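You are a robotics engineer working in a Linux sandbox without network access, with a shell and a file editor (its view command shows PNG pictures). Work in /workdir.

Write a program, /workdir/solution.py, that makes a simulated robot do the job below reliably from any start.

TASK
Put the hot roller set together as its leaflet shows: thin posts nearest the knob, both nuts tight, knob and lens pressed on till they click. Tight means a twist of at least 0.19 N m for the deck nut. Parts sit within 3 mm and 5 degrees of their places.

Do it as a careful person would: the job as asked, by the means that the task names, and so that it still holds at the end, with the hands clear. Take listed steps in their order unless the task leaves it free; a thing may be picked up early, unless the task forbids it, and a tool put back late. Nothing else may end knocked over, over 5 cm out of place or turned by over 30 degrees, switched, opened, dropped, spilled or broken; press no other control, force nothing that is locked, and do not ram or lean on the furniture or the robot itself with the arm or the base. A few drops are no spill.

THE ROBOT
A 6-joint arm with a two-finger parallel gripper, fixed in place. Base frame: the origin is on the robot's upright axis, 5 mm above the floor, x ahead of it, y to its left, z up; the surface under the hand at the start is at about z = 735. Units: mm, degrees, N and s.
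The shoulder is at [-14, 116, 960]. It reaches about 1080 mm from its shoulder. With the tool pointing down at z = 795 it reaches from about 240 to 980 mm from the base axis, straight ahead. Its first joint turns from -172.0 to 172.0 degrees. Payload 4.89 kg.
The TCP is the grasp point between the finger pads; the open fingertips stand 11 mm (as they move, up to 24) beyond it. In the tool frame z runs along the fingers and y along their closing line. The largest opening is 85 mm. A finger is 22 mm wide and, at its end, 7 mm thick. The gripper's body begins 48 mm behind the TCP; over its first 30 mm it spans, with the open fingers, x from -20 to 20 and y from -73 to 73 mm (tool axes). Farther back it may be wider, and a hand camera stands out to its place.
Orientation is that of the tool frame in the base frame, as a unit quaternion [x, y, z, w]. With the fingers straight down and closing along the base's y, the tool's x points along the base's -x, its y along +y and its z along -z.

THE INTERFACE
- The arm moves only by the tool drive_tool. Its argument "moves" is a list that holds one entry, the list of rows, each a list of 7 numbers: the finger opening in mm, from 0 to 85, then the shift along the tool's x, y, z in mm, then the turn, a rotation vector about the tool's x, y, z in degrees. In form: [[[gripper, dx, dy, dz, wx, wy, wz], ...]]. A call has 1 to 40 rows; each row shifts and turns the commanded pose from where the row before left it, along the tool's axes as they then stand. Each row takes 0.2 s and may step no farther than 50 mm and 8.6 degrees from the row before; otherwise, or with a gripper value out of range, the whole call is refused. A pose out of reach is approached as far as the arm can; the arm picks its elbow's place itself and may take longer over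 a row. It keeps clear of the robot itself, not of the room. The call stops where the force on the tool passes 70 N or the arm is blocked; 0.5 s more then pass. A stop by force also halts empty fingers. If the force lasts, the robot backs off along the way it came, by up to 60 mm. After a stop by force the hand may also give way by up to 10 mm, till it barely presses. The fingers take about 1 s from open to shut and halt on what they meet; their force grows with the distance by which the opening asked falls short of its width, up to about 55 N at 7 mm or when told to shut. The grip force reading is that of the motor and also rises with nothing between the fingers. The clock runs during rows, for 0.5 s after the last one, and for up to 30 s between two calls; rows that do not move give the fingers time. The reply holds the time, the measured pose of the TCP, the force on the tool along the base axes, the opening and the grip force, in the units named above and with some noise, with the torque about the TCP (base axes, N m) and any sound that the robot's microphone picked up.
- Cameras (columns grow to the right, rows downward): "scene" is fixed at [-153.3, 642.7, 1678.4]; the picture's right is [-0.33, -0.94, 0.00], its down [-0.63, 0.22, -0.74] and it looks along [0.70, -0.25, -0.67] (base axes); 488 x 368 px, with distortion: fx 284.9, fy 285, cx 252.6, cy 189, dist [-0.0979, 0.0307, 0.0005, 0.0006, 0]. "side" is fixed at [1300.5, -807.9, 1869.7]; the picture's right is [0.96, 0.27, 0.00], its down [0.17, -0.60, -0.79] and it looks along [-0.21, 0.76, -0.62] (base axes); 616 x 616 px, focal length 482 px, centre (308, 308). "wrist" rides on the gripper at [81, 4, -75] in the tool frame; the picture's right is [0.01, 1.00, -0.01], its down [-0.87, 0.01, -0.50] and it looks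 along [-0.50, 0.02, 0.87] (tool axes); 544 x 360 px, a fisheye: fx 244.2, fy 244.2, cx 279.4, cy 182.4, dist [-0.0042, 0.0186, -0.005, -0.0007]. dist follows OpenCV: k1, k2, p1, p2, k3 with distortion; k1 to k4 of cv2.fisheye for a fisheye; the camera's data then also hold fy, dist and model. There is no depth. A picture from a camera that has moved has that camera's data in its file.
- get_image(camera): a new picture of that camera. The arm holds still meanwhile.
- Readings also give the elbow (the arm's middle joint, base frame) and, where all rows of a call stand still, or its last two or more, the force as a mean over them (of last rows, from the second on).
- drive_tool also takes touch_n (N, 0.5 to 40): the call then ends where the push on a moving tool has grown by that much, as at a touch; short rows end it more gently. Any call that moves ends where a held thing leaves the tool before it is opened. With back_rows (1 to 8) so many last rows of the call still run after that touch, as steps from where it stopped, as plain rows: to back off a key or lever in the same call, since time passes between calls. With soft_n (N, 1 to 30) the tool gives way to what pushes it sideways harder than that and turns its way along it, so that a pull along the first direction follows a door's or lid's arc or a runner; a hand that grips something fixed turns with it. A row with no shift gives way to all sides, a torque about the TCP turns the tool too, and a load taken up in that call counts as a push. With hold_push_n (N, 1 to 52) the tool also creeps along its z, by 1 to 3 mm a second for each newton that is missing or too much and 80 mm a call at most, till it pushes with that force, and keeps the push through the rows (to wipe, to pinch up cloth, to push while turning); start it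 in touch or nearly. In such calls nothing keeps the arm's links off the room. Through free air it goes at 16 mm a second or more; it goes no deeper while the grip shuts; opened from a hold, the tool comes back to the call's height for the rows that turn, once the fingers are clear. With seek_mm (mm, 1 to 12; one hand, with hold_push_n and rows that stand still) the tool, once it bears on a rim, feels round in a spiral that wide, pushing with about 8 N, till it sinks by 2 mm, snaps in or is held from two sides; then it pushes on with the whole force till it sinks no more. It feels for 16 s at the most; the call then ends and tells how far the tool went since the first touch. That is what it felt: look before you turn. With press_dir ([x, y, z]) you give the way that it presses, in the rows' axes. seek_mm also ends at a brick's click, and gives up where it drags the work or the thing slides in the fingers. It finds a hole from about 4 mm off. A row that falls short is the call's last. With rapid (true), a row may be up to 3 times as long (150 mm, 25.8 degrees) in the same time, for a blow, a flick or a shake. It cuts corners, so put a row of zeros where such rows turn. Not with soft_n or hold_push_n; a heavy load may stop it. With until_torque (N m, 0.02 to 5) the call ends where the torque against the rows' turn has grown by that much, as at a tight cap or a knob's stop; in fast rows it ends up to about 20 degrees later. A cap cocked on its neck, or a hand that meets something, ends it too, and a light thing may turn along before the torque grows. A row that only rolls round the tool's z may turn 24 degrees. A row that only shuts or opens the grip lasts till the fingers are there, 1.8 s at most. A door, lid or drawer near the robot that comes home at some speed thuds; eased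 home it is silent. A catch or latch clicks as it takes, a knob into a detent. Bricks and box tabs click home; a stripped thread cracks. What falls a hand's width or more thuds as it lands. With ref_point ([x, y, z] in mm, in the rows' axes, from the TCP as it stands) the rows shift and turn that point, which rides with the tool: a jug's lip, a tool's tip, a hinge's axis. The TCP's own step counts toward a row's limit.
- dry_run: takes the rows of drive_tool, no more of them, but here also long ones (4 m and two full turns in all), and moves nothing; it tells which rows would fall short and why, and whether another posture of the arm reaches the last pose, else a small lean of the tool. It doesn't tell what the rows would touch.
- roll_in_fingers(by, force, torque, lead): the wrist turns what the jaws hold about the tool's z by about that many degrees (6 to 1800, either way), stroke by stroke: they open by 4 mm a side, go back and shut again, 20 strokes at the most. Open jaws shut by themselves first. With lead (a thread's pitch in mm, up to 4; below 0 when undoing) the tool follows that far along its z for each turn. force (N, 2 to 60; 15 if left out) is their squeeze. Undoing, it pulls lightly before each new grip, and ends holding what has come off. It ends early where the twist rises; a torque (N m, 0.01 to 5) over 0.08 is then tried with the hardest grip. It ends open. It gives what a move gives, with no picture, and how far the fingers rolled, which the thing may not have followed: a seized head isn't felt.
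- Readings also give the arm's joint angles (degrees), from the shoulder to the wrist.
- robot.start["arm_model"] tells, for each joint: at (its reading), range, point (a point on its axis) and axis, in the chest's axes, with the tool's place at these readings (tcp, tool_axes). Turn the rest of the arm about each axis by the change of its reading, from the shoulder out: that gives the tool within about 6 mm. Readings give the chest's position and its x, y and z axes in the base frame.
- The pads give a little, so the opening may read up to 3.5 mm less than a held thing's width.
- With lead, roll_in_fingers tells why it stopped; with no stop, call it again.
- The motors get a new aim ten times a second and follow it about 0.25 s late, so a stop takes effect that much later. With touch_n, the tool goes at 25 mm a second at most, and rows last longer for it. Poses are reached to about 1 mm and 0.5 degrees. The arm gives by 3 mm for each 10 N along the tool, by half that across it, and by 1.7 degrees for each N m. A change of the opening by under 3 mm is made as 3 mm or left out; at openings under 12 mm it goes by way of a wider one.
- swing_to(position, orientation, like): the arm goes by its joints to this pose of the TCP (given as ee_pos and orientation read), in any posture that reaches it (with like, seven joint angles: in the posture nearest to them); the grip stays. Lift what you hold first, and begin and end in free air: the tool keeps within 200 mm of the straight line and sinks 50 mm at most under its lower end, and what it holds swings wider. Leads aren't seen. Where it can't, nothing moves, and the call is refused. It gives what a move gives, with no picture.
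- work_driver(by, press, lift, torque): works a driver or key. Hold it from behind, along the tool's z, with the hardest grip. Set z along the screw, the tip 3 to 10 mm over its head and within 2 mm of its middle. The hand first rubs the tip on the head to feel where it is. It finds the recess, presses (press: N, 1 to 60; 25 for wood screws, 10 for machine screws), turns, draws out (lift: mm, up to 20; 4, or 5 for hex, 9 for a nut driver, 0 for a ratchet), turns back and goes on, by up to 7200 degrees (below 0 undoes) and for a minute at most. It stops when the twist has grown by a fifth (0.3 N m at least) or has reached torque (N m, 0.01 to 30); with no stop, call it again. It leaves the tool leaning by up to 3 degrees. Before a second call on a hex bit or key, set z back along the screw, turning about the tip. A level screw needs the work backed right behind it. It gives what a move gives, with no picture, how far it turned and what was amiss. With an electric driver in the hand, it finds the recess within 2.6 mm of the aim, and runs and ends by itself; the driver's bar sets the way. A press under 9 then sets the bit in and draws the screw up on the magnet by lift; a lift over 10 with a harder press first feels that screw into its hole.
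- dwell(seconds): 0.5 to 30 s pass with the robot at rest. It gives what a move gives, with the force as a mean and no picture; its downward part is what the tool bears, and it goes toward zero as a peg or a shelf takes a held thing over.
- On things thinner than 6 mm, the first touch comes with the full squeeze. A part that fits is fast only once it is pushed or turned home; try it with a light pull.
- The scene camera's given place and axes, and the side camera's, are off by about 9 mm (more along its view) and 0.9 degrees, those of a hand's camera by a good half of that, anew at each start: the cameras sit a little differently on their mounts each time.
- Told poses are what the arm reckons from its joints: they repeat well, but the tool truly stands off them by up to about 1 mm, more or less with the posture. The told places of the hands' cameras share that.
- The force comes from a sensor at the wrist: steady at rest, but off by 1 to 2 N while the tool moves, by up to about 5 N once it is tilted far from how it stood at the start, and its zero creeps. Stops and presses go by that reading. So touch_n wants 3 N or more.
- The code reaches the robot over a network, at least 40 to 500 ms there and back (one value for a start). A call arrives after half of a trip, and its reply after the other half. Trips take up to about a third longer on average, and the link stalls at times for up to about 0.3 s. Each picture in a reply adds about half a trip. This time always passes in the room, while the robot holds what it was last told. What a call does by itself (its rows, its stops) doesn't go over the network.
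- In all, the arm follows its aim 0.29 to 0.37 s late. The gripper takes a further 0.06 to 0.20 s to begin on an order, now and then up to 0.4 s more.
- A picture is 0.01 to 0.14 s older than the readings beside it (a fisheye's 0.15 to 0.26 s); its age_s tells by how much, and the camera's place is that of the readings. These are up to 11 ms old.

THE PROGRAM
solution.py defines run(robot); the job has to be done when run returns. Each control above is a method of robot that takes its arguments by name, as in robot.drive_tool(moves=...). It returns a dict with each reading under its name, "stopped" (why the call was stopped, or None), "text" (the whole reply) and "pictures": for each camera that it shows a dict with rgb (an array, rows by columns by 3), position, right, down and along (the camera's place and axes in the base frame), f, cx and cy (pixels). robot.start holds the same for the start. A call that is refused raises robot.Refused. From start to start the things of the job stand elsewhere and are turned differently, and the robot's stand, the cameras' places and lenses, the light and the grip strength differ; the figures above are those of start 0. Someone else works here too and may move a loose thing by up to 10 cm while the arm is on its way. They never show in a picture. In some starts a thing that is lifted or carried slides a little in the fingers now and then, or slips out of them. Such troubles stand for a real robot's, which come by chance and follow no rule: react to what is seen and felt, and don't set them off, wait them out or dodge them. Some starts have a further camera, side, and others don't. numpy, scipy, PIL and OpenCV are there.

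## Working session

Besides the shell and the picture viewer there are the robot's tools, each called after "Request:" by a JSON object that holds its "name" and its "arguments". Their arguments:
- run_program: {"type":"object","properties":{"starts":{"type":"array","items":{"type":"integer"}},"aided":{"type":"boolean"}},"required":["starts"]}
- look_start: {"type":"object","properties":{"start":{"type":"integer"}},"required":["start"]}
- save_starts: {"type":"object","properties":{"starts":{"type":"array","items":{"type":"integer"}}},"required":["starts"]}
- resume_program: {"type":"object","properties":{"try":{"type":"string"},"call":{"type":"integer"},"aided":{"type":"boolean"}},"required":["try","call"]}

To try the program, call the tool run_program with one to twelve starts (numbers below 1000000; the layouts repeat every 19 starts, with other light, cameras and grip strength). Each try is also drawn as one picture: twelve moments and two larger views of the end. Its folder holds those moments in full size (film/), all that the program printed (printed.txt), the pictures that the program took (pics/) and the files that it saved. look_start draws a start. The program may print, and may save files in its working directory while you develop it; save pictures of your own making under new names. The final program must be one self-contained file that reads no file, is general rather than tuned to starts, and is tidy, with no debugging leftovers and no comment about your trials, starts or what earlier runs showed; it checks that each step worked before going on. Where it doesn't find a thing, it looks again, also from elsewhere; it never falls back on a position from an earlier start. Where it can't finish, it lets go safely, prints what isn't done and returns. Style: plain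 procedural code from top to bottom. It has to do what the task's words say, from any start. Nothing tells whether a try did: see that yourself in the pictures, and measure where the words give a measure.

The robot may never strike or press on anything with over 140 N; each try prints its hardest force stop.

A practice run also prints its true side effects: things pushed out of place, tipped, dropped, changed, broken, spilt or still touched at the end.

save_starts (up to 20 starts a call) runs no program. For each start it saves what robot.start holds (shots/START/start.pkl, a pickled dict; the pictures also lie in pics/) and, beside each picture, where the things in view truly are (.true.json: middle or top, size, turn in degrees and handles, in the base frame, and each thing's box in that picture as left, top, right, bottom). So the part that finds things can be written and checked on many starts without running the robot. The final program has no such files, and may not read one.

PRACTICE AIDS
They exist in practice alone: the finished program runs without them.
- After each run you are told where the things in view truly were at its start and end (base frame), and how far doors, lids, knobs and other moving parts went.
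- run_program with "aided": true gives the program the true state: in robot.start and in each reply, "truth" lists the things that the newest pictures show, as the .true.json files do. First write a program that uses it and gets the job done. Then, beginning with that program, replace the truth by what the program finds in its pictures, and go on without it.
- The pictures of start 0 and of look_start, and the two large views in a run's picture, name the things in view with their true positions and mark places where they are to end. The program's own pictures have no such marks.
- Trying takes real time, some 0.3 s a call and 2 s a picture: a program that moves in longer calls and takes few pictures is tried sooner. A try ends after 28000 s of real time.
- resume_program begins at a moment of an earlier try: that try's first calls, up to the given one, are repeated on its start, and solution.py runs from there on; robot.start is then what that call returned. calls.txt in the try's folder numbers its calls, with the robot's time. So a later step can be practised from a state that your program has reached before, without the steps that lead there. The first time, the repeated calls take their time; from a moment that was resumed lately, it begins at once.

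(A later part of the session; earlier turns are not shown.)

```bash
cd /workdir && cat src/60_steps.py src/90_run.py dev/debug.py dev/drop.py dev/short.py dev/build.py dev/env.py dev/sub.py dev/lg.sh
```

```text
# ------------------------------------------------------ the steps of the job

def over(seat, height):
    """The tool pose that holds the part that high over its seat."""
    return shifted(seat_pose(seat), UP * height) @ inv(S["in_hand"])


def standoff(seat):
    """How high the held part is over its seat."""
    return (inv(seat_pose(seat)) @ S["tool"] @ S["in_hand"])[2, 3]


def push(force, rows=4, **options):
    """Presses straight down with a force, then eases off again."""
    down = [round(float(v), 3) for v in -UP @ S["tool"][:3, :3]]
    if down[2] < 0.995:
        options["press_dir"] = down
    drive([S["tool"]] * rows, hold_push_n=force, **options)
    drive([shifted(S["tool"], UP * GIVE * max(0.0, S["force"][2] - 1))])


def aim():
    """Measures the held part and the case in one picture."""
    pic = look()
    measure_held(pic)
    if not measure_case([pic]):
        find_case()


def set_in(seat, entry, rest):
    """Lowers the held part by touch from the height of its entry to where it should come to rest."""
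    part = S["held"]
    entry, rest = entry * S["scale"], rest * S["scale"]
    for height in (None, entry + 12):
        seat, cost = best_turn(part, S["in_hand"], S["width"], seat) if height is None else (seat, 0)
        if cost == np.inf:
            raise RuntimeError(f"this grip doesn't take the {part['kind']} to its place")
        go(aloft(over(seat, entry + 22), moving_balls()[0]) if height is None else over(seat, height))
        aim()
    for attempt in range(3):
        if attempt:
            move(over(seat, entry + 12), 0.4)
            aim()
        if approach_cost(part, over(seat, rest)[None], [seat_pose(seat)], S["width"])[0] == np.inf:
            break
        go(over(seat, entry + 3))
        move(over(seat, rest - 4), 0.08, touch_n=4)
        log("touch", standoff(seat) - rest)  #D
        if standoff(seat) > rest + 1.5:
            push(7)
            log("pushed", standoff(seat) - rest)  #D
        if standoff(seat) > rest + 2:
            push(8, seek_mm=3)
            log("sought", standoff(seat) - rest)  #D
        if standoff(seat) < rest - 3.3 and not S["clicked"]:
            break
        if standoff(seat) < rest + (25 if part["kind"] in ROLLERS else 2):
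            part["pose"] = shifted(seat_pose(seat), UP * rest)
            return let_go()
    raise RuntimeError(f"the {part['kind']} did not go into its place")


def inspect(part, seat):
    """Measures a part at its seat from above; gives how high over it the part sits."""
    kind = part["kind"]
    set_grip(85)
    pic = look()
    measure_case([pic])
    screens = screens_for(part, part["pose"])
    starts = [shifted(seat_pose(seat), UP * height) @ flat_pose(0, 0, 0, yaw_of(part["pose"]) - yaw_of(S["case"]))
              for height in (0, 3, 7)]
    T, sure = max((assess(kind, T, [pic], (0.7, 0.7, 3, 2, 2, 2), screens) for T in starts), key=lambda r: r[1])
    offset = (inv(seat_pose(seat)) @ T)[:3, 3]
    log("INSPECT", kind, round(sure, 2), offset, round(tilt_of(T), 1), off(kind, T))  #D
    if sure < 0.3 or np.hypot(*offset[:2]) > 3 or tilt_of(T) > 5:
        forget(part)
        raise RuntimeError(f"the {kind} doesn't sit in its place")
    part["pose"] = T
    return offset[2]


def spin(angle, step, **options):
    """Rolls the hand clockwise about its own axis, once the fingers have moved."""
    count = max(1, int(np.ceil(abs(angle) / step)))
    return drive([S["tool"] @ flat_pose(0, 0, 0, angle * i / count) for i in range(count + 1)], **options)


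def tighten(part, seat):
    """Runs a nut down its stud stroke by stroke and tightens it; tells whether it got tight."""
    width = holds("nut")[0][4] * S["scale"]
    around = lambda yaw: pose(seat_pose(seat)[:3, 3] + UP * (6 * S["scale"] + tip_depth(width)), hand_axes(yaw))
    yaws = solve_arm(around(0))[0][5] + np.arange(-165, 166, 5)
    room = clearance(np.array([around(yaw) for yaw in yaws]), hand_balls(width + 6), [part])
    _, last, first = max((min(room[a:b + 1].min(), 2.5) * 45 + yaws[b] - yaws[a] - abs(a + b - len(yaws)) / 10, a, b)
                         for a in range(len(yaws)) for b in range(a + 6, min(a + 31, len(yaws))))
    begin, stroke = around(yaws[first]), yaws[first] - yaws[last]
    height, torque = part["pose"][2, 3] - seat_pose(seat)[2, 3], 0.0
    log("arc", stroke, room[last:first + 1].min(), height)  #D
    S["grip"] = width + 8
    go(hover(begin))
    move(shifted(begin, 22 * UP))
    if move(begin, touch_n=6)["stopped"]:
        raise RuntimeError("the fingers met something at the nut")
    for _ in range(int(2900 / stroke)):
        free = move(begin)["moment"][2]
        S["grip"] = width - 4
        stopped = spin(stroke, 14 if height > 1.8 else 7, until_torque=0.12)["stopped"]
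        height -= THREAD_LEAD * stroke / 360
        if S["opening"] < width - 3.6:
            break
        torque = set_grip(0)["moment"][2] - free if stopped else 0.0
        for _ in range(12 if stopped else 0):
            if torque < TIGHT:
                torque = drive([S["tool"] @ flat_pose(0, 0, 0, 2.5)] * 2)["moment"][2] - free
        if torque >= TIGHT:
            break
        S["grip"] = width + 6
        spin(solve_arm(begin)[0][5] - solve_arm(S["tool"])[0][5], 22)
    log("TIGHT", torque, height)  #D
    let_go()
    return torque >= TIGHT


def press_home(part, seat):
    """Presses on a cap with the shut fingers, harder each time; tells whether it clicked."""
    top = seat_pose(seat)[:3, 3] + 2 * middle(part["kind"], np.eye(4))
    yaws = yaw_of(S["tool"]) + 180 + np.arange(0, 360, 15)
    tools = np.array([pose(top, hand_axes(yaw, lean)) @ pose((0, 0, -tip_depth(0))) for lean in (0, 8) for yaw in yaws])
    costs = approach_cost(part, tools, [part["pose"]] * len(tools), 0)
    goal = tools[(costs + np.abs(solve_arm(tools)[0][:, 5] - solve_arm(S["tool"])[0][5]) / 40).argmin()]
    if costs.min() == np.inf:
        return False
    set_grip(0)
    go(shifted(goal, 15 * UP))
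    move(shifted(goal, -2 * UP), 0.06, touch_n=4)
    for force in (20, 36, 52):
        if not S["clicked"]:
            push(force, 12)
    if not S["clicked"]:
        drive([shifted(S["tool"], -UP * GIVE * force) for force in (*range(8, 65, 8), 64, 64, 64, 32, 0)])
    move(hover(goal))
    return S["clicked"]


def at_seat(part, seat, rest):
    """Whether a part stands at a seat already, fastened or not."""
    local = inv(seat_pose(seat)) @ part["pose"]
    askew = 0 if is_round(part["kind"]) else abs(wrap(yaw_of(local), 360 if part["kind"] == "deck" else 90))
    return np.hypot(*local[:2, 3]) < 2.5 and local[2, 3] < rest * S["scale"] + 2 and max(tilt_of(local), askew) < 5


def do_step(kind, seat, entry, rest):
    """Brings a step forward: finds its part, sets it upright within reach, or puts it in and fastens it."""
    loose = [part for part in S["parts"] if part["kind"] == kind and part["seat"] is None]
    if not loose:
        return search_table()
    part = min(loose, key=lambda part: gap(part["pose"], seat_pose(seat)) + 1000 * part.get("out of reach", 0))
    S["clicked"] = False
    if at_seat(part, seat, rest):
        go(best_view(middle(kind, part["pose"]), middle(kind, part["pose"]) + (0, 60, 220)))
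    else:
        ways = ways_to_pick(part)
        direct = direct_way(part, ways, seat)
        way = direct or way_round(part, ways)
        if way is None:
            part["out of reach"] = part.get("out of reach", 0) + 1
            raise RuntimeError(f"the fingers can't get at the {kind}")
        pick(part, way)
        if direct is None:
            return put_down()
        S["clicked"] = False
        set_in(seat, entry, rest)
    height = inspect(part, seat)
    if kind == "nut" or kind in SMALL and not S["clicked"]:
        if not (tighten(part, seat) if kind == "nut" else press_home(part, seat)):
            raise RuntimeError(f"the {kind} did not get fast")
        height = inspect(part, seat)
    if height > 2.5:
        raise RuntimeError(f"the {kind} is not all the way down")
    part["seat"] = seat


def open_steps():
    return [step for step in STEPS if not any(part["seat"] == step[1] and part["kind"] == step[0] for part in S["parts"])]


def free_hand():
    """Sets down what the hand holds and lifts it clear."""
    if S["held"] is not None:
        move(aloft(S["tool"], moving_balls()[0]), 0.4)
        put_down()
    else:
        set_grip(S["opening"] + RELEASE * (S["grip"] < S["opening"] - 2))
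    if aloft(S["tool"], hand_balls(S["opening"]))[2, 3] > S["tool"][2, 3] + 5:
        move(aloft(hover(S["tool"]), hand_balls(85)), 0.6)


def assemble():
    """Works through the leaflet's steps; after a mishap it frees the hand and looks at what has changed."""
    tries, mishap_at = {}, None
    while open_steps():
        step = open_steps()[0]
        tries[step] = tries.get(step, 0) + 1
        if tries[step] > TRIES:
            raise RuntimeError(f"gave up on the {step[0]}")
        try:
            if mishap_at is not None:
                free_hand()
                search_near(mishap_at)
                mishap_at = None
            do_step(*open_steps()[0])
        except (RuntimeError, S["robot"].Refused) as trouble:
            print(f"Looking again: {trouble}.")
            log("TROUBLE", trouble)  #D
            mishap_at = S["tool"][:3, 3]


def begin(robot):
    S.clear()
    S.update(robot=robot, mount_error=np.eye(4), scale=1.0, table=ROUGH_TABLE_Z, parts=[], held=None, grip=85.0,
             clicked=False)
    note(robot.start)
    read_arm_model(robot.start["arm_model"])
    picture(robot.start["pictures"]["wrist"], True)


def run(robot):
    begin(robot)
    for stage in ((survey, assemble), (free_hand,)):
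        try:
            for action in stage:
                action()
        except (RuntimeError, robot.Refused) as trouble:
            print(f"Stopped: {trouble}.")
            log("STOPPED", trouble)  #D
    left = [step[0] for step in open_steps()]
    print("Not done: " + ", ".join(left) + "." if left else "The hot roller set is put together.")
    log("LEFT", left)  #D


# ---- development only
import pickle, time, base64, types, traceback, zlib
np.set_printoptions(suppress=True, precision=2, linewidth=220)
DBG = dict(n=0, truth={}, clock=0.0, out=open("log.txt", "w"), calls=[])
NAMES = {'roller case': 'case', 'roller deck': 'deck', 'roller lid': 'lid', 'deck nut': 'nut'}

def log(*a):
    print(f"[{DBG['n']} {DBG['clock']:.0f}s]", *[round(float(x), 3) if isinstance(x, (float, np.floating)) else x for x in a], file=DBG["out"], flush=True)

def keep_truth(r):
    if r.get("truth") is not None and r.get("pictures"):
        t = r["truth"]; t = t["things"] if isinstance(t, dict) else t
        DBG["truth"] = [dict(x, kind=NAMES.get(x['name'], x['name'].replace('hot ', '').replace('post ', ''))) for x in t]

def off(kind, T):
    top = max(s[6] for s in SOLIDS[kind]); c = apply(sized(T), (0, -22 if kind == "case" else 0, top / 2))
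    ts = [t for t in DBG["truth"] if t["kind"] == kind and "centre" in t]
    if not ts: return ""
    t = min(ts, key=lambda t: np.linalg.norm(c - t["centre"]))
    return f"ERR{c - t['centre']}" + ("" if is_round(kind) else " %.1f" % wrap(yaw_of(T) - t["yaw"], {'deck': 360, 'case': 360, 'lid': 90}.get(kind, 180))) + f" truetilt {t['tilt']}"

class Spy:
    def __init__(self, robot): self.r = robot; self.start = robot.start; self.Refused = robot.Refused; keep_truth(robot.start)
    def __getattr__(self, name):
        def call(**kw):
            DBG["n"] += 1
            r = getattr(self.r, name)(**kw); keep_truth(r); DBG["clock"] = r.get("clock", DBG["clock"])
            DBG["calls"].append((DBG["n"], name, kw, {k: v for k, v in r.items() if k != "pictures"}, state() if name == "get_image" else None))
            opts = {k: v for k, v in kw.items() if k not in ("moves", "camera")}
            extra = [l for l in r["text"].split("\n") if l.split(":")[0] not in ("clock", "ee_pos", "orientation", "contact_force", "moment", "opening", "grip_force", "joint angles", "elbow", "chest position", "chest axes", "mean force", "joints allow a turn about the tool's z of")]
            if name != "get_image" and (opts or r["stopped"] or "sound" in r["text"] or "heard" in r["text"]):
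                log("   >", name, opts, "F", r.get("mean force", r.get("contact_force")), "M", r.get("moment"), "open", r.get("opening"), " | ".join(extra)[:420])
            return r
        return call

def state():
    return pickle.dumps({k: v for k, v in S.items() if k not in ("robot", "clutter", "pics")})

def checkpoint(tag):
    pickle.dump((DBG["n"], {k: v for k, v in S.items() if k not in ("robot", "pics")}), open(f"ck_{tag}.pkl", "wb")); log("CHECKPOINT", tag)

real_run = run
def run(robot):
    spy = Spy(robot); t0 = time.process_time()
    try:
        if "RESUME" in globals():
            DBG["n"], st = pickle.loads(zlib.decompress(base64.b64decode(RESUME))); S.update(st, robot=spy); resumed()
        else:
            real_run(spy)
    except Exception:
        log(traceback.format_exc()); print(traceback.format_exc()[-600:])
    log("cpu", time.process_time() - t0)
    pickle.dump(DBG["calls"], open("calls.pkl", "wb"))
DROP = dict(rng=None, done=set(), p=lambda kind: 1.0)
plain_set_in = set_in
def set_in(seat, entry, rest):
    kind = S['held']['kind']
    if DROP['rng'] is None: DROP['rng'] = np.random.default_rng(int(S['table'] * 1e6) % 100000)
    rng = DROP['rng']
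    if (kind, seat) not in DROP['done'] and rng.random() < DROP['p'](kind):
        DROP['done'].add((kind, seat))
        st, cost = best_turn(S['held'], S['in_hand'], S['width'], seat)
        path = route(aloft(over(st, entry + 22), moving_balls()[0]))
        k = int(rng.integers(0, max(1, len(path) - 1))); path = (path + path[-1:] * 3)[:k + 3]
        rows = [[round(float(v), 4) for v in (0 if i < k else min(85, S['width'] + 25), *untwist(inv(A) @ B))] for i, (A, B) in enumerate(zip([S["tool"], *path], path))]
        log('FORCED DROP', kind, k)
        note(S['robot'].drive_tool(moves=[rows[:34] + [[0] * 7] * 5])); drive([S['tool']])
    DROP['done'].add((kind, seat))
    return plain_set_in(seat, entry, rest)
STEPS = [s for s in STEPS if s[0] in ('lens', 'knob')] + [s for s in STEPS if s[0] not in ('lens', 'knob') and not (s[0] in ROLLERS and s[1][0] != 0) and s[1][0] != STUD_X]
def tighten(part, seat):
    DBG['skip'] = 1; return True
plain_inspect = inspect
def inspect(part, seat):
    return 0 if DBG.pop('skip', 0) else plain_inspect(part, seat)
DROP['p'] = lambda kind: 1.0 if kind in SMALL else 0.5
"""build.py [final] [extra.py ...] [checkpoint.pkl]"""
import sys,glob,re,base64,zlib
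a=sys.argv[1:]
s=''.join(open(f).read() for f in sorted(glob.glob('/workdir/src/*.py')))
if 'final' in a:
    s=''.join(l for l in s.splitlines(True) if not l.rstrip().endswith('#D'))
else:
    for f in a:
        if f.endswith('.py'): s+='\n\n'+open(f).read()
        if f.endswith('.pkl'): s+='\nRESUME=%r\n'%base64.b64encode(zlib.compress(open(f,'rb').read())).decode()
        if ':' in f:
            import pickle; run,n=f.split(':'); st=pickle.loads([c for c in pickle.load(open(f'/workdir/runs/{run}/calls.pkl','rb')) if c[0]==int(n)][0][4])
            st['clutter']=pickle.load(open(glob.glob(f'/workdir/runs/{run}/ck_*.pkl')[0],'rb'))[1]['clutter']
            s+='\nRESUME=%r\n'%base64.b64encode(zlib.compress(pickle.dumps((int(n),st)))).decode()
    s+=open('/workdir/dev/debug.py').read()
compile(s,'solution.py','exec'); open('/workdir/solution.py','w').write(s); print(len(s.splitlines()),'lines')
import sys,glob,pickle,json,types,time,os
sys.path.insert(0,'/workdir/dev')
from tools import mont,W,L,up,gam
for f in sorted(glob.glob('/workdir/src/*.py')): exec(compile(open(f).read(),f,'exec'))
np.set_printoptions(suppress=True,precision=2,linewidth=200)
NAMES={'roller case':'case','roller deck':'deck','roller lid':'lid','deck nut':'nut'}
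def truth(s):
    T={}
    for c in ['scene','wrist','side']:
        for t in json.load(open(f'/workdir/shots/{s%19}/pics/000_{c}.true.json'))['things']: T[(t['name'],tuple(t['centre']))]=dict(t,kind=NAMES.get(t['name'],t['name'].replace('hot ','').replace('post ','')))
    return list(T.values())
def load_survey(s):
    d=L(f'/workdir/shots/{s}/start.pkl'); S.clear()
    S.update(robot=types.SimpleNamespace(start=d),mount_error=np.eye(4),scale=1.0,table=ROUGH_TABLE_Z); read_arm_model(d['arm_model'])
    pics=[]
    for o in L(f'/workdir/runs/005_start{s}/survey.pkl'):
        S['tool']=o['tool']; S['opening']=o['opening']; pics.append(picture(o['data'],True))
    return pics
def draw(pic,items,z=2,screens=(),crop=None):
    im=gam(pic['rgb']).copy(); im[pic['free']==0]//=2; im=up(im,z); U=[]
    for kind,T in items:
        p,uv,n=outline(kind,T,pic,screens); U.append(uv)
        for u in (uv+.5)*z-.5: cv2.circle(im,(int(round(u[0])),int(round(u[1]))),1,(255,255,0),-1)
    if crop is not None:
        U=np.vstack(U); lo=np.maximum((U.min(0)-crop)*z,0).astype(int); hi=((U.max(0)+crop)*z).astype(int); im=im[lo[1]:hi[1],lo[0]:hi[0]]
    return im
def log(*a): print(*[round(float(x),3) if isinstance(x,(float,np.floating)) else x for x in a])
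def off(k,T): return ''
def checkpoint(t): pass
def load_pic(run,n):
    """restores S as it was when call n took its picture"""
    calls=L(f'/workdir/runs/{run}/calls.pkl'); c=[c for c in calls if c[0]==n][0]; S.clear(); S.update(pickle.loads(c[4]))
    fs=sorted(glob.glob(f'/workdir/runs/{run}/pics/*_wrist.png'),key=lambda f:int(os.path.basename(f).split('_')[0])); ns=[c[0] for c in calls if c[1]=='get_image' and c[2]['camera']=='wrist']
    f=fs[len(fs)-len(ns)+ns.index(n)][:-4]
    d=json.load(open(f+'.json')); d['rgb']=cv2.imread(f+'.png')[...,::-1]
    p=picture(d,True); p['truth']=c[3].get('truth'); return p
def show(run,ns,z=1,cols=3,box=None,name='a',marks=False):
    ims=[]
    for n in ns:
        p=load_pic(run,n); im=up(gam(p['rgb']),z)
        if marks:
            if S['held'] is not None: S['held']['pose']=p['tool']@S['in_hand']
            im=draw(p,[(q['kind'],q['pose']) for q in S['parts'] if gap(q['pose'],p['tool'])<250],z)
        if box: im=im[int(box[1]*z):int(box[3]*z),int(box[0]*z):int(box[2]*z)].copy()
        cv2.putText(im,str(n),(4,16),0,0.6,(255,255,0),2); ims.append(im)
    W(name,mont(ims,cols))
def first_pics(run,count=11):
    ns=[c[0] for c in L(f'/workdir/runs/{run}/calls.pkl') if c[1]=='get_image'][:count]
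    pics=[load_pic(run,n) for n in ns]; S.update(scale=1.0,mount_error=np.eye(4),table=ROUGH_TABLE_Z); return pics
def sub(f,a,b):
    s=open('/workdir/src/'+f).read(); assert s.count(a)==1,(f,a,s.count(a)); open('/workdir/src/'+f,'w').write(s.replace(a,b))
def cut(f,name,new=''):
    """replaces a top-level function"""
    import re
    s=open('/workdir/src/'+f).read(); m=re.search(r'^def %s\(.*?(?=^\n\n(?:def |# -)|\Z)'%name,s,re.S|re.M); assert m,(f,name)
    if new: s=s[:m.start()]+new.strip('\n')+'\n'+s[m.end():]
    else: s=s[:m.start()-2]+s[m.end():]
    open('/workdir/src/'+f,'w').write(s)
#!/bin/bash
sed -e 's/: the force on the tool changed by as much as was asked; the commanded pose now lies on the row.s line, as far along as the tool got/ TOUCH/' -e "s/; the commanded pose is now the measured one//" -e "s/it sank and bears again, or is held from two sides/SANK/" -e "s/the tool went since the first touch/went/" -e "s/  */ /g" -e 's/array(//g' -e 's/np.float64//g' -e 's/np.int64//g' -e 's/drive_tool //' /workdir/runs/$1/log.txt
```

```bash
cd /workdir && bash dev/lg.sh 012_start17 | grep -n -i "nut" | head -30; bash dev/lg.sh 012_start17 | awk '/plan nut/{c++} c>=2' | head -60 | cut -c1-260
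```

```text
6:[23 45s] stock nut [ 92.79 431.06] 0.0 0.81 ERR[-0.21 0.06 1.12] truetilt 0
15:[23 45s] stock nut [249.78 473.57] 0.0 0.77 ERR[156.78 42.57 1.12] truetilt 0
147:[240 537s] plan nut 197 12.652 ((0.0), (13.0))
148:[242 553s] relocate nut 0.78 [-0.08 -0.44 0. 0. 0. 0. ] ERR[156.62 41.87 1.12] truetilt 0
151:[247 563s] held nut 0.83 [ 1.89 -0.07 -2.75 -0. 1.2 -0.02] tilt 1.2 ERR[154.79 41.04 117.23] truetilt 0 0.78
152:[247 563s] FORCED DROP nut 5
154:[250 571s] TROUBLE the nut slipped
156:[259 585s] clues nut [([340., 579., 780.]), 0.73), ([386., 534., 860.]), 0.33), ([430., 604., 780.]), 0.3)]
157:[267 601s] identify nut fill 0.684 sure 0.761 tilt 0.257 low 31.371 [340.69 576.32 778.53] ERR[247.69 145.32 32.53] truetilt 0 [((0.76), 0), ((0.46), 180), ((0.45), 180), ((0.36), 160), ((0.36), 40)]
158:[267 601s] plan nut 138 15.974 ((0.0), (13.0))
159:[269 616s] relocate nut 0.77 [ 0.43 -0.1 0. 0. 0. -0. ] ERR[247.62 144.89 32.53] truetilt 0
162:[274 625s] held nut 0.58 [-0.42 -0.83 -0.46 -0.01 -0.05 0.06] tilt 0.27 ERR[248.41 144.92 115.4 ] truetilt 0 0.58
163:[276 630s] held nut 0.62 [-0.15 -0.33 -0.03 -0.01 0.27 0.04] tilt 0.36 ERR[280.78 183.16 115.05] truetilt 0 0.62
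164:[278 632s] held nut 0.63 [-0.06 -0.03 0.09 -0.01 -0.05 0. ] tilt 0.32 ERR[280.66 182.25 61.28] truetilt 0 0.63
171:[286 646s] held nut 0.54 [-0.17 0.17 0.03 -0. 0.19 -0.03] tilt 0.44 ERR[279.35 182.08 61.36] truetilt 0 0.54
178:[294 660s] held nut 0.63 [-0.98 -0. 0.93 -0.01 -0.19 0. ] tilt 0.17 ERR[278.91 182.48 61.21] truetilt 0 0.6
185:[300 674s] TROUBLE the nut did not go into its place
188:[305 686s] lowered nut -0.811 low -0.834 tilt 0.467
190:[315 702s] plan nut 207 12.743 ((0.0), (13.0))
191:[317 719s] relocate nut 0.82 [ 0.44 -0.42 -0. 0. -0. 0. ] ERR[166.44 267.46 1.19] truetilt 0
194:[322 729s] held nut 0.83 [-0.17 -0.09 -0.63 0. -0.42 0. ] tilt 0.39 ERR[166.8 267.07 115.36] truetilt 0 0.83
195:[324 732s] held nut 0.67 [-0.17 0.16 0.3 0. 0.42 -0.01] tilt 0.55 ERR[280.39 182.35 113.59] truetilt 0 0.67
197:[326 734s] held nut 0.7 [-0.03 0.14 0.09 0.01 0.02 -0.01] tilt 0.12 ERR[281.31 180.15 61.85] truetilt 0 0.7
205:[334 748s] held nut 0.6 [-0.19 -0.06 0.21 0. 0.02 0.01] tilt 0.37 ERR[283.8 179.47 63.36] truetilt 0 0.6
212:[342 762s] held nut 0.66 [-0.14 -0.07 0.15 0. 0.01 0.01] tilt 0.1 ERR[283.14 178.82 63.65] truetilt 0 0.66
219:[348 774s] TROUBLE the nut did not go into its place
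222:[353 786s] lowered nut -0.161 low -0.157 tilt 0.066
225:[363 802s] plan nut 200 12.628 ((0.0), (13.0))
226:[365 819s] relocate nut 0.8 [ 0.13 -0.67 0. 0. 0. -0. ] ERR[186.27 268.42 1.13] truetilt 0
229:[370 829s] held nut 0.77 [-0.33 -0.63 -0.69 -0.01 -0.19 0.02] tilt 0.13 ERR[186.42 268.26 115.25] truetilt 0 0.77
[267 601s] plan nut 138 15.974 ((0.0), (13.0))
[269 616s] relocate nut 0.77 [ 0.43 -0.1 0. 0. 0. -0. ] ERR[247.62 144.89 32.53] truetilt 0
[271 621s] > {'touch_n': 6} F [-0.2, -0.9, 0.0] M [0.09, -0.06, 0.03] open 39.1 
[272 623s] gripped 26.4 26.495 [ 0.45 -0.58 -0.01 0.34 0.2 0.01]
[274 625s] held nut 0.58 [-0.42 -0.83 -0.46 -0.01 -0.05 0.06] tilt 0.27 ERR[248.41 144.92 115.4 ] truetilt 0 0.58
[276 630s] held nut 0.62 [-0.15 -0.33 -0.03 -0.01 0.27 0.04] tilt 0.36 ERR[280.78 183.16 115.05] truetilt 0 0.62
[278 632s] held nut 0.63 [-0.06 -0.03 0.09 -0.01 -0.05 0. ] tilt 0.32 ERR[280.66 182.25 61.28] truetilt 0 0.63
[280 636s] > {'touch_n': 4} F [0.1, -0.4, 0.0] M [0.06, 0.05, 0.03] open 26.4 stopped in row 6 TOUCH
[280 636s] touch 3.023
[281 637s] > {'hold_push_n': 7} F [-0.93, -1.61, 6.28] M [-0.01, 0.08, 0.03] open 26.4 
[282 638s] pushed 3.023
[283 644s] > {'hold_push_n': 8, 'seek_mm': 3} F [-0.14, -1.16, 7.61] M [-0.03, -0.04, 0.05] open 26.4 went: [-0.2, -0.5, 0.0] | stopped in row 4: SANK
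[284 645s] sought 5.131
[286 646s] held nut 0.54 [-0.17 0.17 0.03 -0. 0.19 -0.03] tilt 0.44 ERR[279.35 182.08 61.36] truetilt 0 0.54
[288 650s] > {'touch_n': 4} F [-0.3, -0.3, 0.9] M [0.03, 0.01, 0.03] open 26.4 stopped in row 7 TOUCH
[288 650s] touch 2.596
[289 652s] > {'hold_push_n': 7} F [-0.85, -1.36, 5.92] M [-0.03, 0.03, 0.03] open 26.4 
[290 653s] pushed 2.596
[291 658s] > {'hold_push_n': 8, 'seek_mm': 3} F [-0.35, -1.3, 8.38] M [0.0, -0.05, 0.0] open 26.4 went: [-0.1, -0.4, 0.0] | stopped in row 4: SANK
[292 659s] sought 4.905
[294 660s] held nut 0.63 [-0.98 -0. 0.93 -0.01 -0.19 0. ] tilt 0.17 ERR[278.91 182.48 61.21] truetilt 0 0.6
[296 664s] > {'touch_n': 4} F [-0.5, -0.3, 0.0] M [0.13, -0.01, 0.03] open 26.4 stopped in row 4 TOUCH
[296 664s] touch 10.058
[297 665s] > {'hold_push_n': 7} F [-2.41, 1.06, 2.14] M [0.07, 0.11, 0.04] open 26.4 
[298 666s] pushed 6.379
[299 673s] > {'hold_push_n': 8, 'seek_mm': 3} F [-1.88, -0.34, 6.91] M [-0.02, 0.08, 0.03] open 26.4 went: [-0.2, -0.4, 0.0] | stopped in row 4: SANK
[300 674s] sought 3.779
[300 674s] TROUBLE the nut did not go into its place
[304 684s] > {'touch_n': 4} F [0.1, -0.1, 0.5] M [-0.01, -0.01, 0.03] open 26.4 
[305 686s] > {'touch_n': 3} F [0.6, -0.7, 0.3] M [0.09, 0.05, 0.03] open 26.4 stopped in row 7 TOUCH
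[305 686s] lowered nut -0.811 low -0.834 tilt 0.467
[315 702s] relocate small roller 0.87 [ 0.32 -0.26 0. 0. 0. 0. ] ERR[0.01 0.5 1.37] truetilt 0
[315 702s] plan nut 207 12.743 ((0.0), (13.0))
[317 719s] relocate nut 0.82 [ 0.44 -0.42 -0. 0. -0. 0. ] ERR[166.44 267.46 1.19] truetilt 0
[319 724s] > {'touch_n': 6} F [0.4, -0.6, 0.2] M [0.07, 0.03, 0.03] open 39.1 
[320 726s] gripped 26.4 26.495 [ 0.22 0.23 -0.24 0.11 0.25 -0.01]
[322 729s] held nut 0.83 [-0.17 -0.09 -0.63 0. -0.42 0. ] tilt 0.39 ERR[166.8 267.07 115.36] truetilt 0 0.83
[324 732s] held nut 0.67 [-0.17 0.16 0.3 0. 0.42 -0.01] tilt 0.55 ERR[280.39 182.35 113.59] truetilt 0 0.67
[324 732s] case 0.74 [2.61 0.18 0. 0. 0. 0.04] ERR[ 2.18 -0.89 0.3 ] 0.1 truetilt 0
[326 734s] held nut 0.7 [-0.03 0.14 0.09 0.01 0.02 -0.01] tilt 0.12 ERR[281.31 180.15 61.85] truetilt 0 0.7
[326 734s] case 0.77 [ 1.25 0.04 0. 0. 0. -0.07] ERR[ 3.1 -1.69 0.3 ] -0.0 truetilt 0
[328 737s] > {'touch_n': 4} F [0.1, -0.5, -0.3] M [0.05, -0.02, 0.03] open 26.4 stopped in row 4 TOUCH
[328 737s] touch 11.82
[329 739s] > {'hold_push_n': 7} F [-0.57, -1.9, 6.26] M [0.09, 0.01, 0.03] open 26.4 
[330 740s] pushed 11.822
[331 745s] > {'hold_push_n': 8, 'seek_mm': 3} F [-0.35, -0.29, 6.8] M [0.03, 0.03, 0.04] open 26.4 went: [-4.0, 1.7, -8.9] | stopped in row 4: SANK
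[332 746s] sought 3.22
[334 748s] held nut 0.6 [-0.19 -0.06 0.21 0. 0.02 0.01] tilt 0.37 ERR[283.8 179.47 63.36] truetilt 0 0.6
[336 751s] > {'touch_n': 4} F [0.2, 0.1, 0.2] M [-0.02, -0.02, 0.04] open 26.4 stopped in row 4 TOUCH
[336 751s] touch 11.617
[337 753s] > {'hold_push_n': 7} F [-0.33, -0.98, 6.29] M [-0.07, 0.09, 0.04] open 26.4 
[338 754s] pushed 11.618
[339 759s] > {'hold_push_n': 8, 'seek_mm': 3} F [-0.31, -0.13, 6.5] M [-0.08, 0.01, 0.02] open 26.4 went: [-3.4, 1.5, -8.9] | stopped in row 4: SANK
[340 760s] sought 2.615
[342 762s] held nut 0.66 [-0.14 -0.07 0.15 0. 0.01 0.01] tilt 0.1 ERR[283.14 178.82 63.65] truetilt 0 0.66
[344 765s] > {'touch_n': 4} F [0.9, -0.2, 0.9] M [0.01, 0.08, 0.03] open 26.4 stopped in row 4 TOUCH
[344 765s] touch 11.468
[345 767s] > {'hold_push_n': 7} F [-0.23, -0.99, 5.88] M [-0.04, 0.09, 0.03] open 26.4 
[346 768s] pushed 11.47
[347 773s] > {'hold_push_n': 8, 'seek_mm': 3} F [0.24, -0.17, 6.82] M [0.16, -0.03, 0.03] open 26.4 went: [-3.4, 1.2, -8.9] | stopped in row 4: SANK
```

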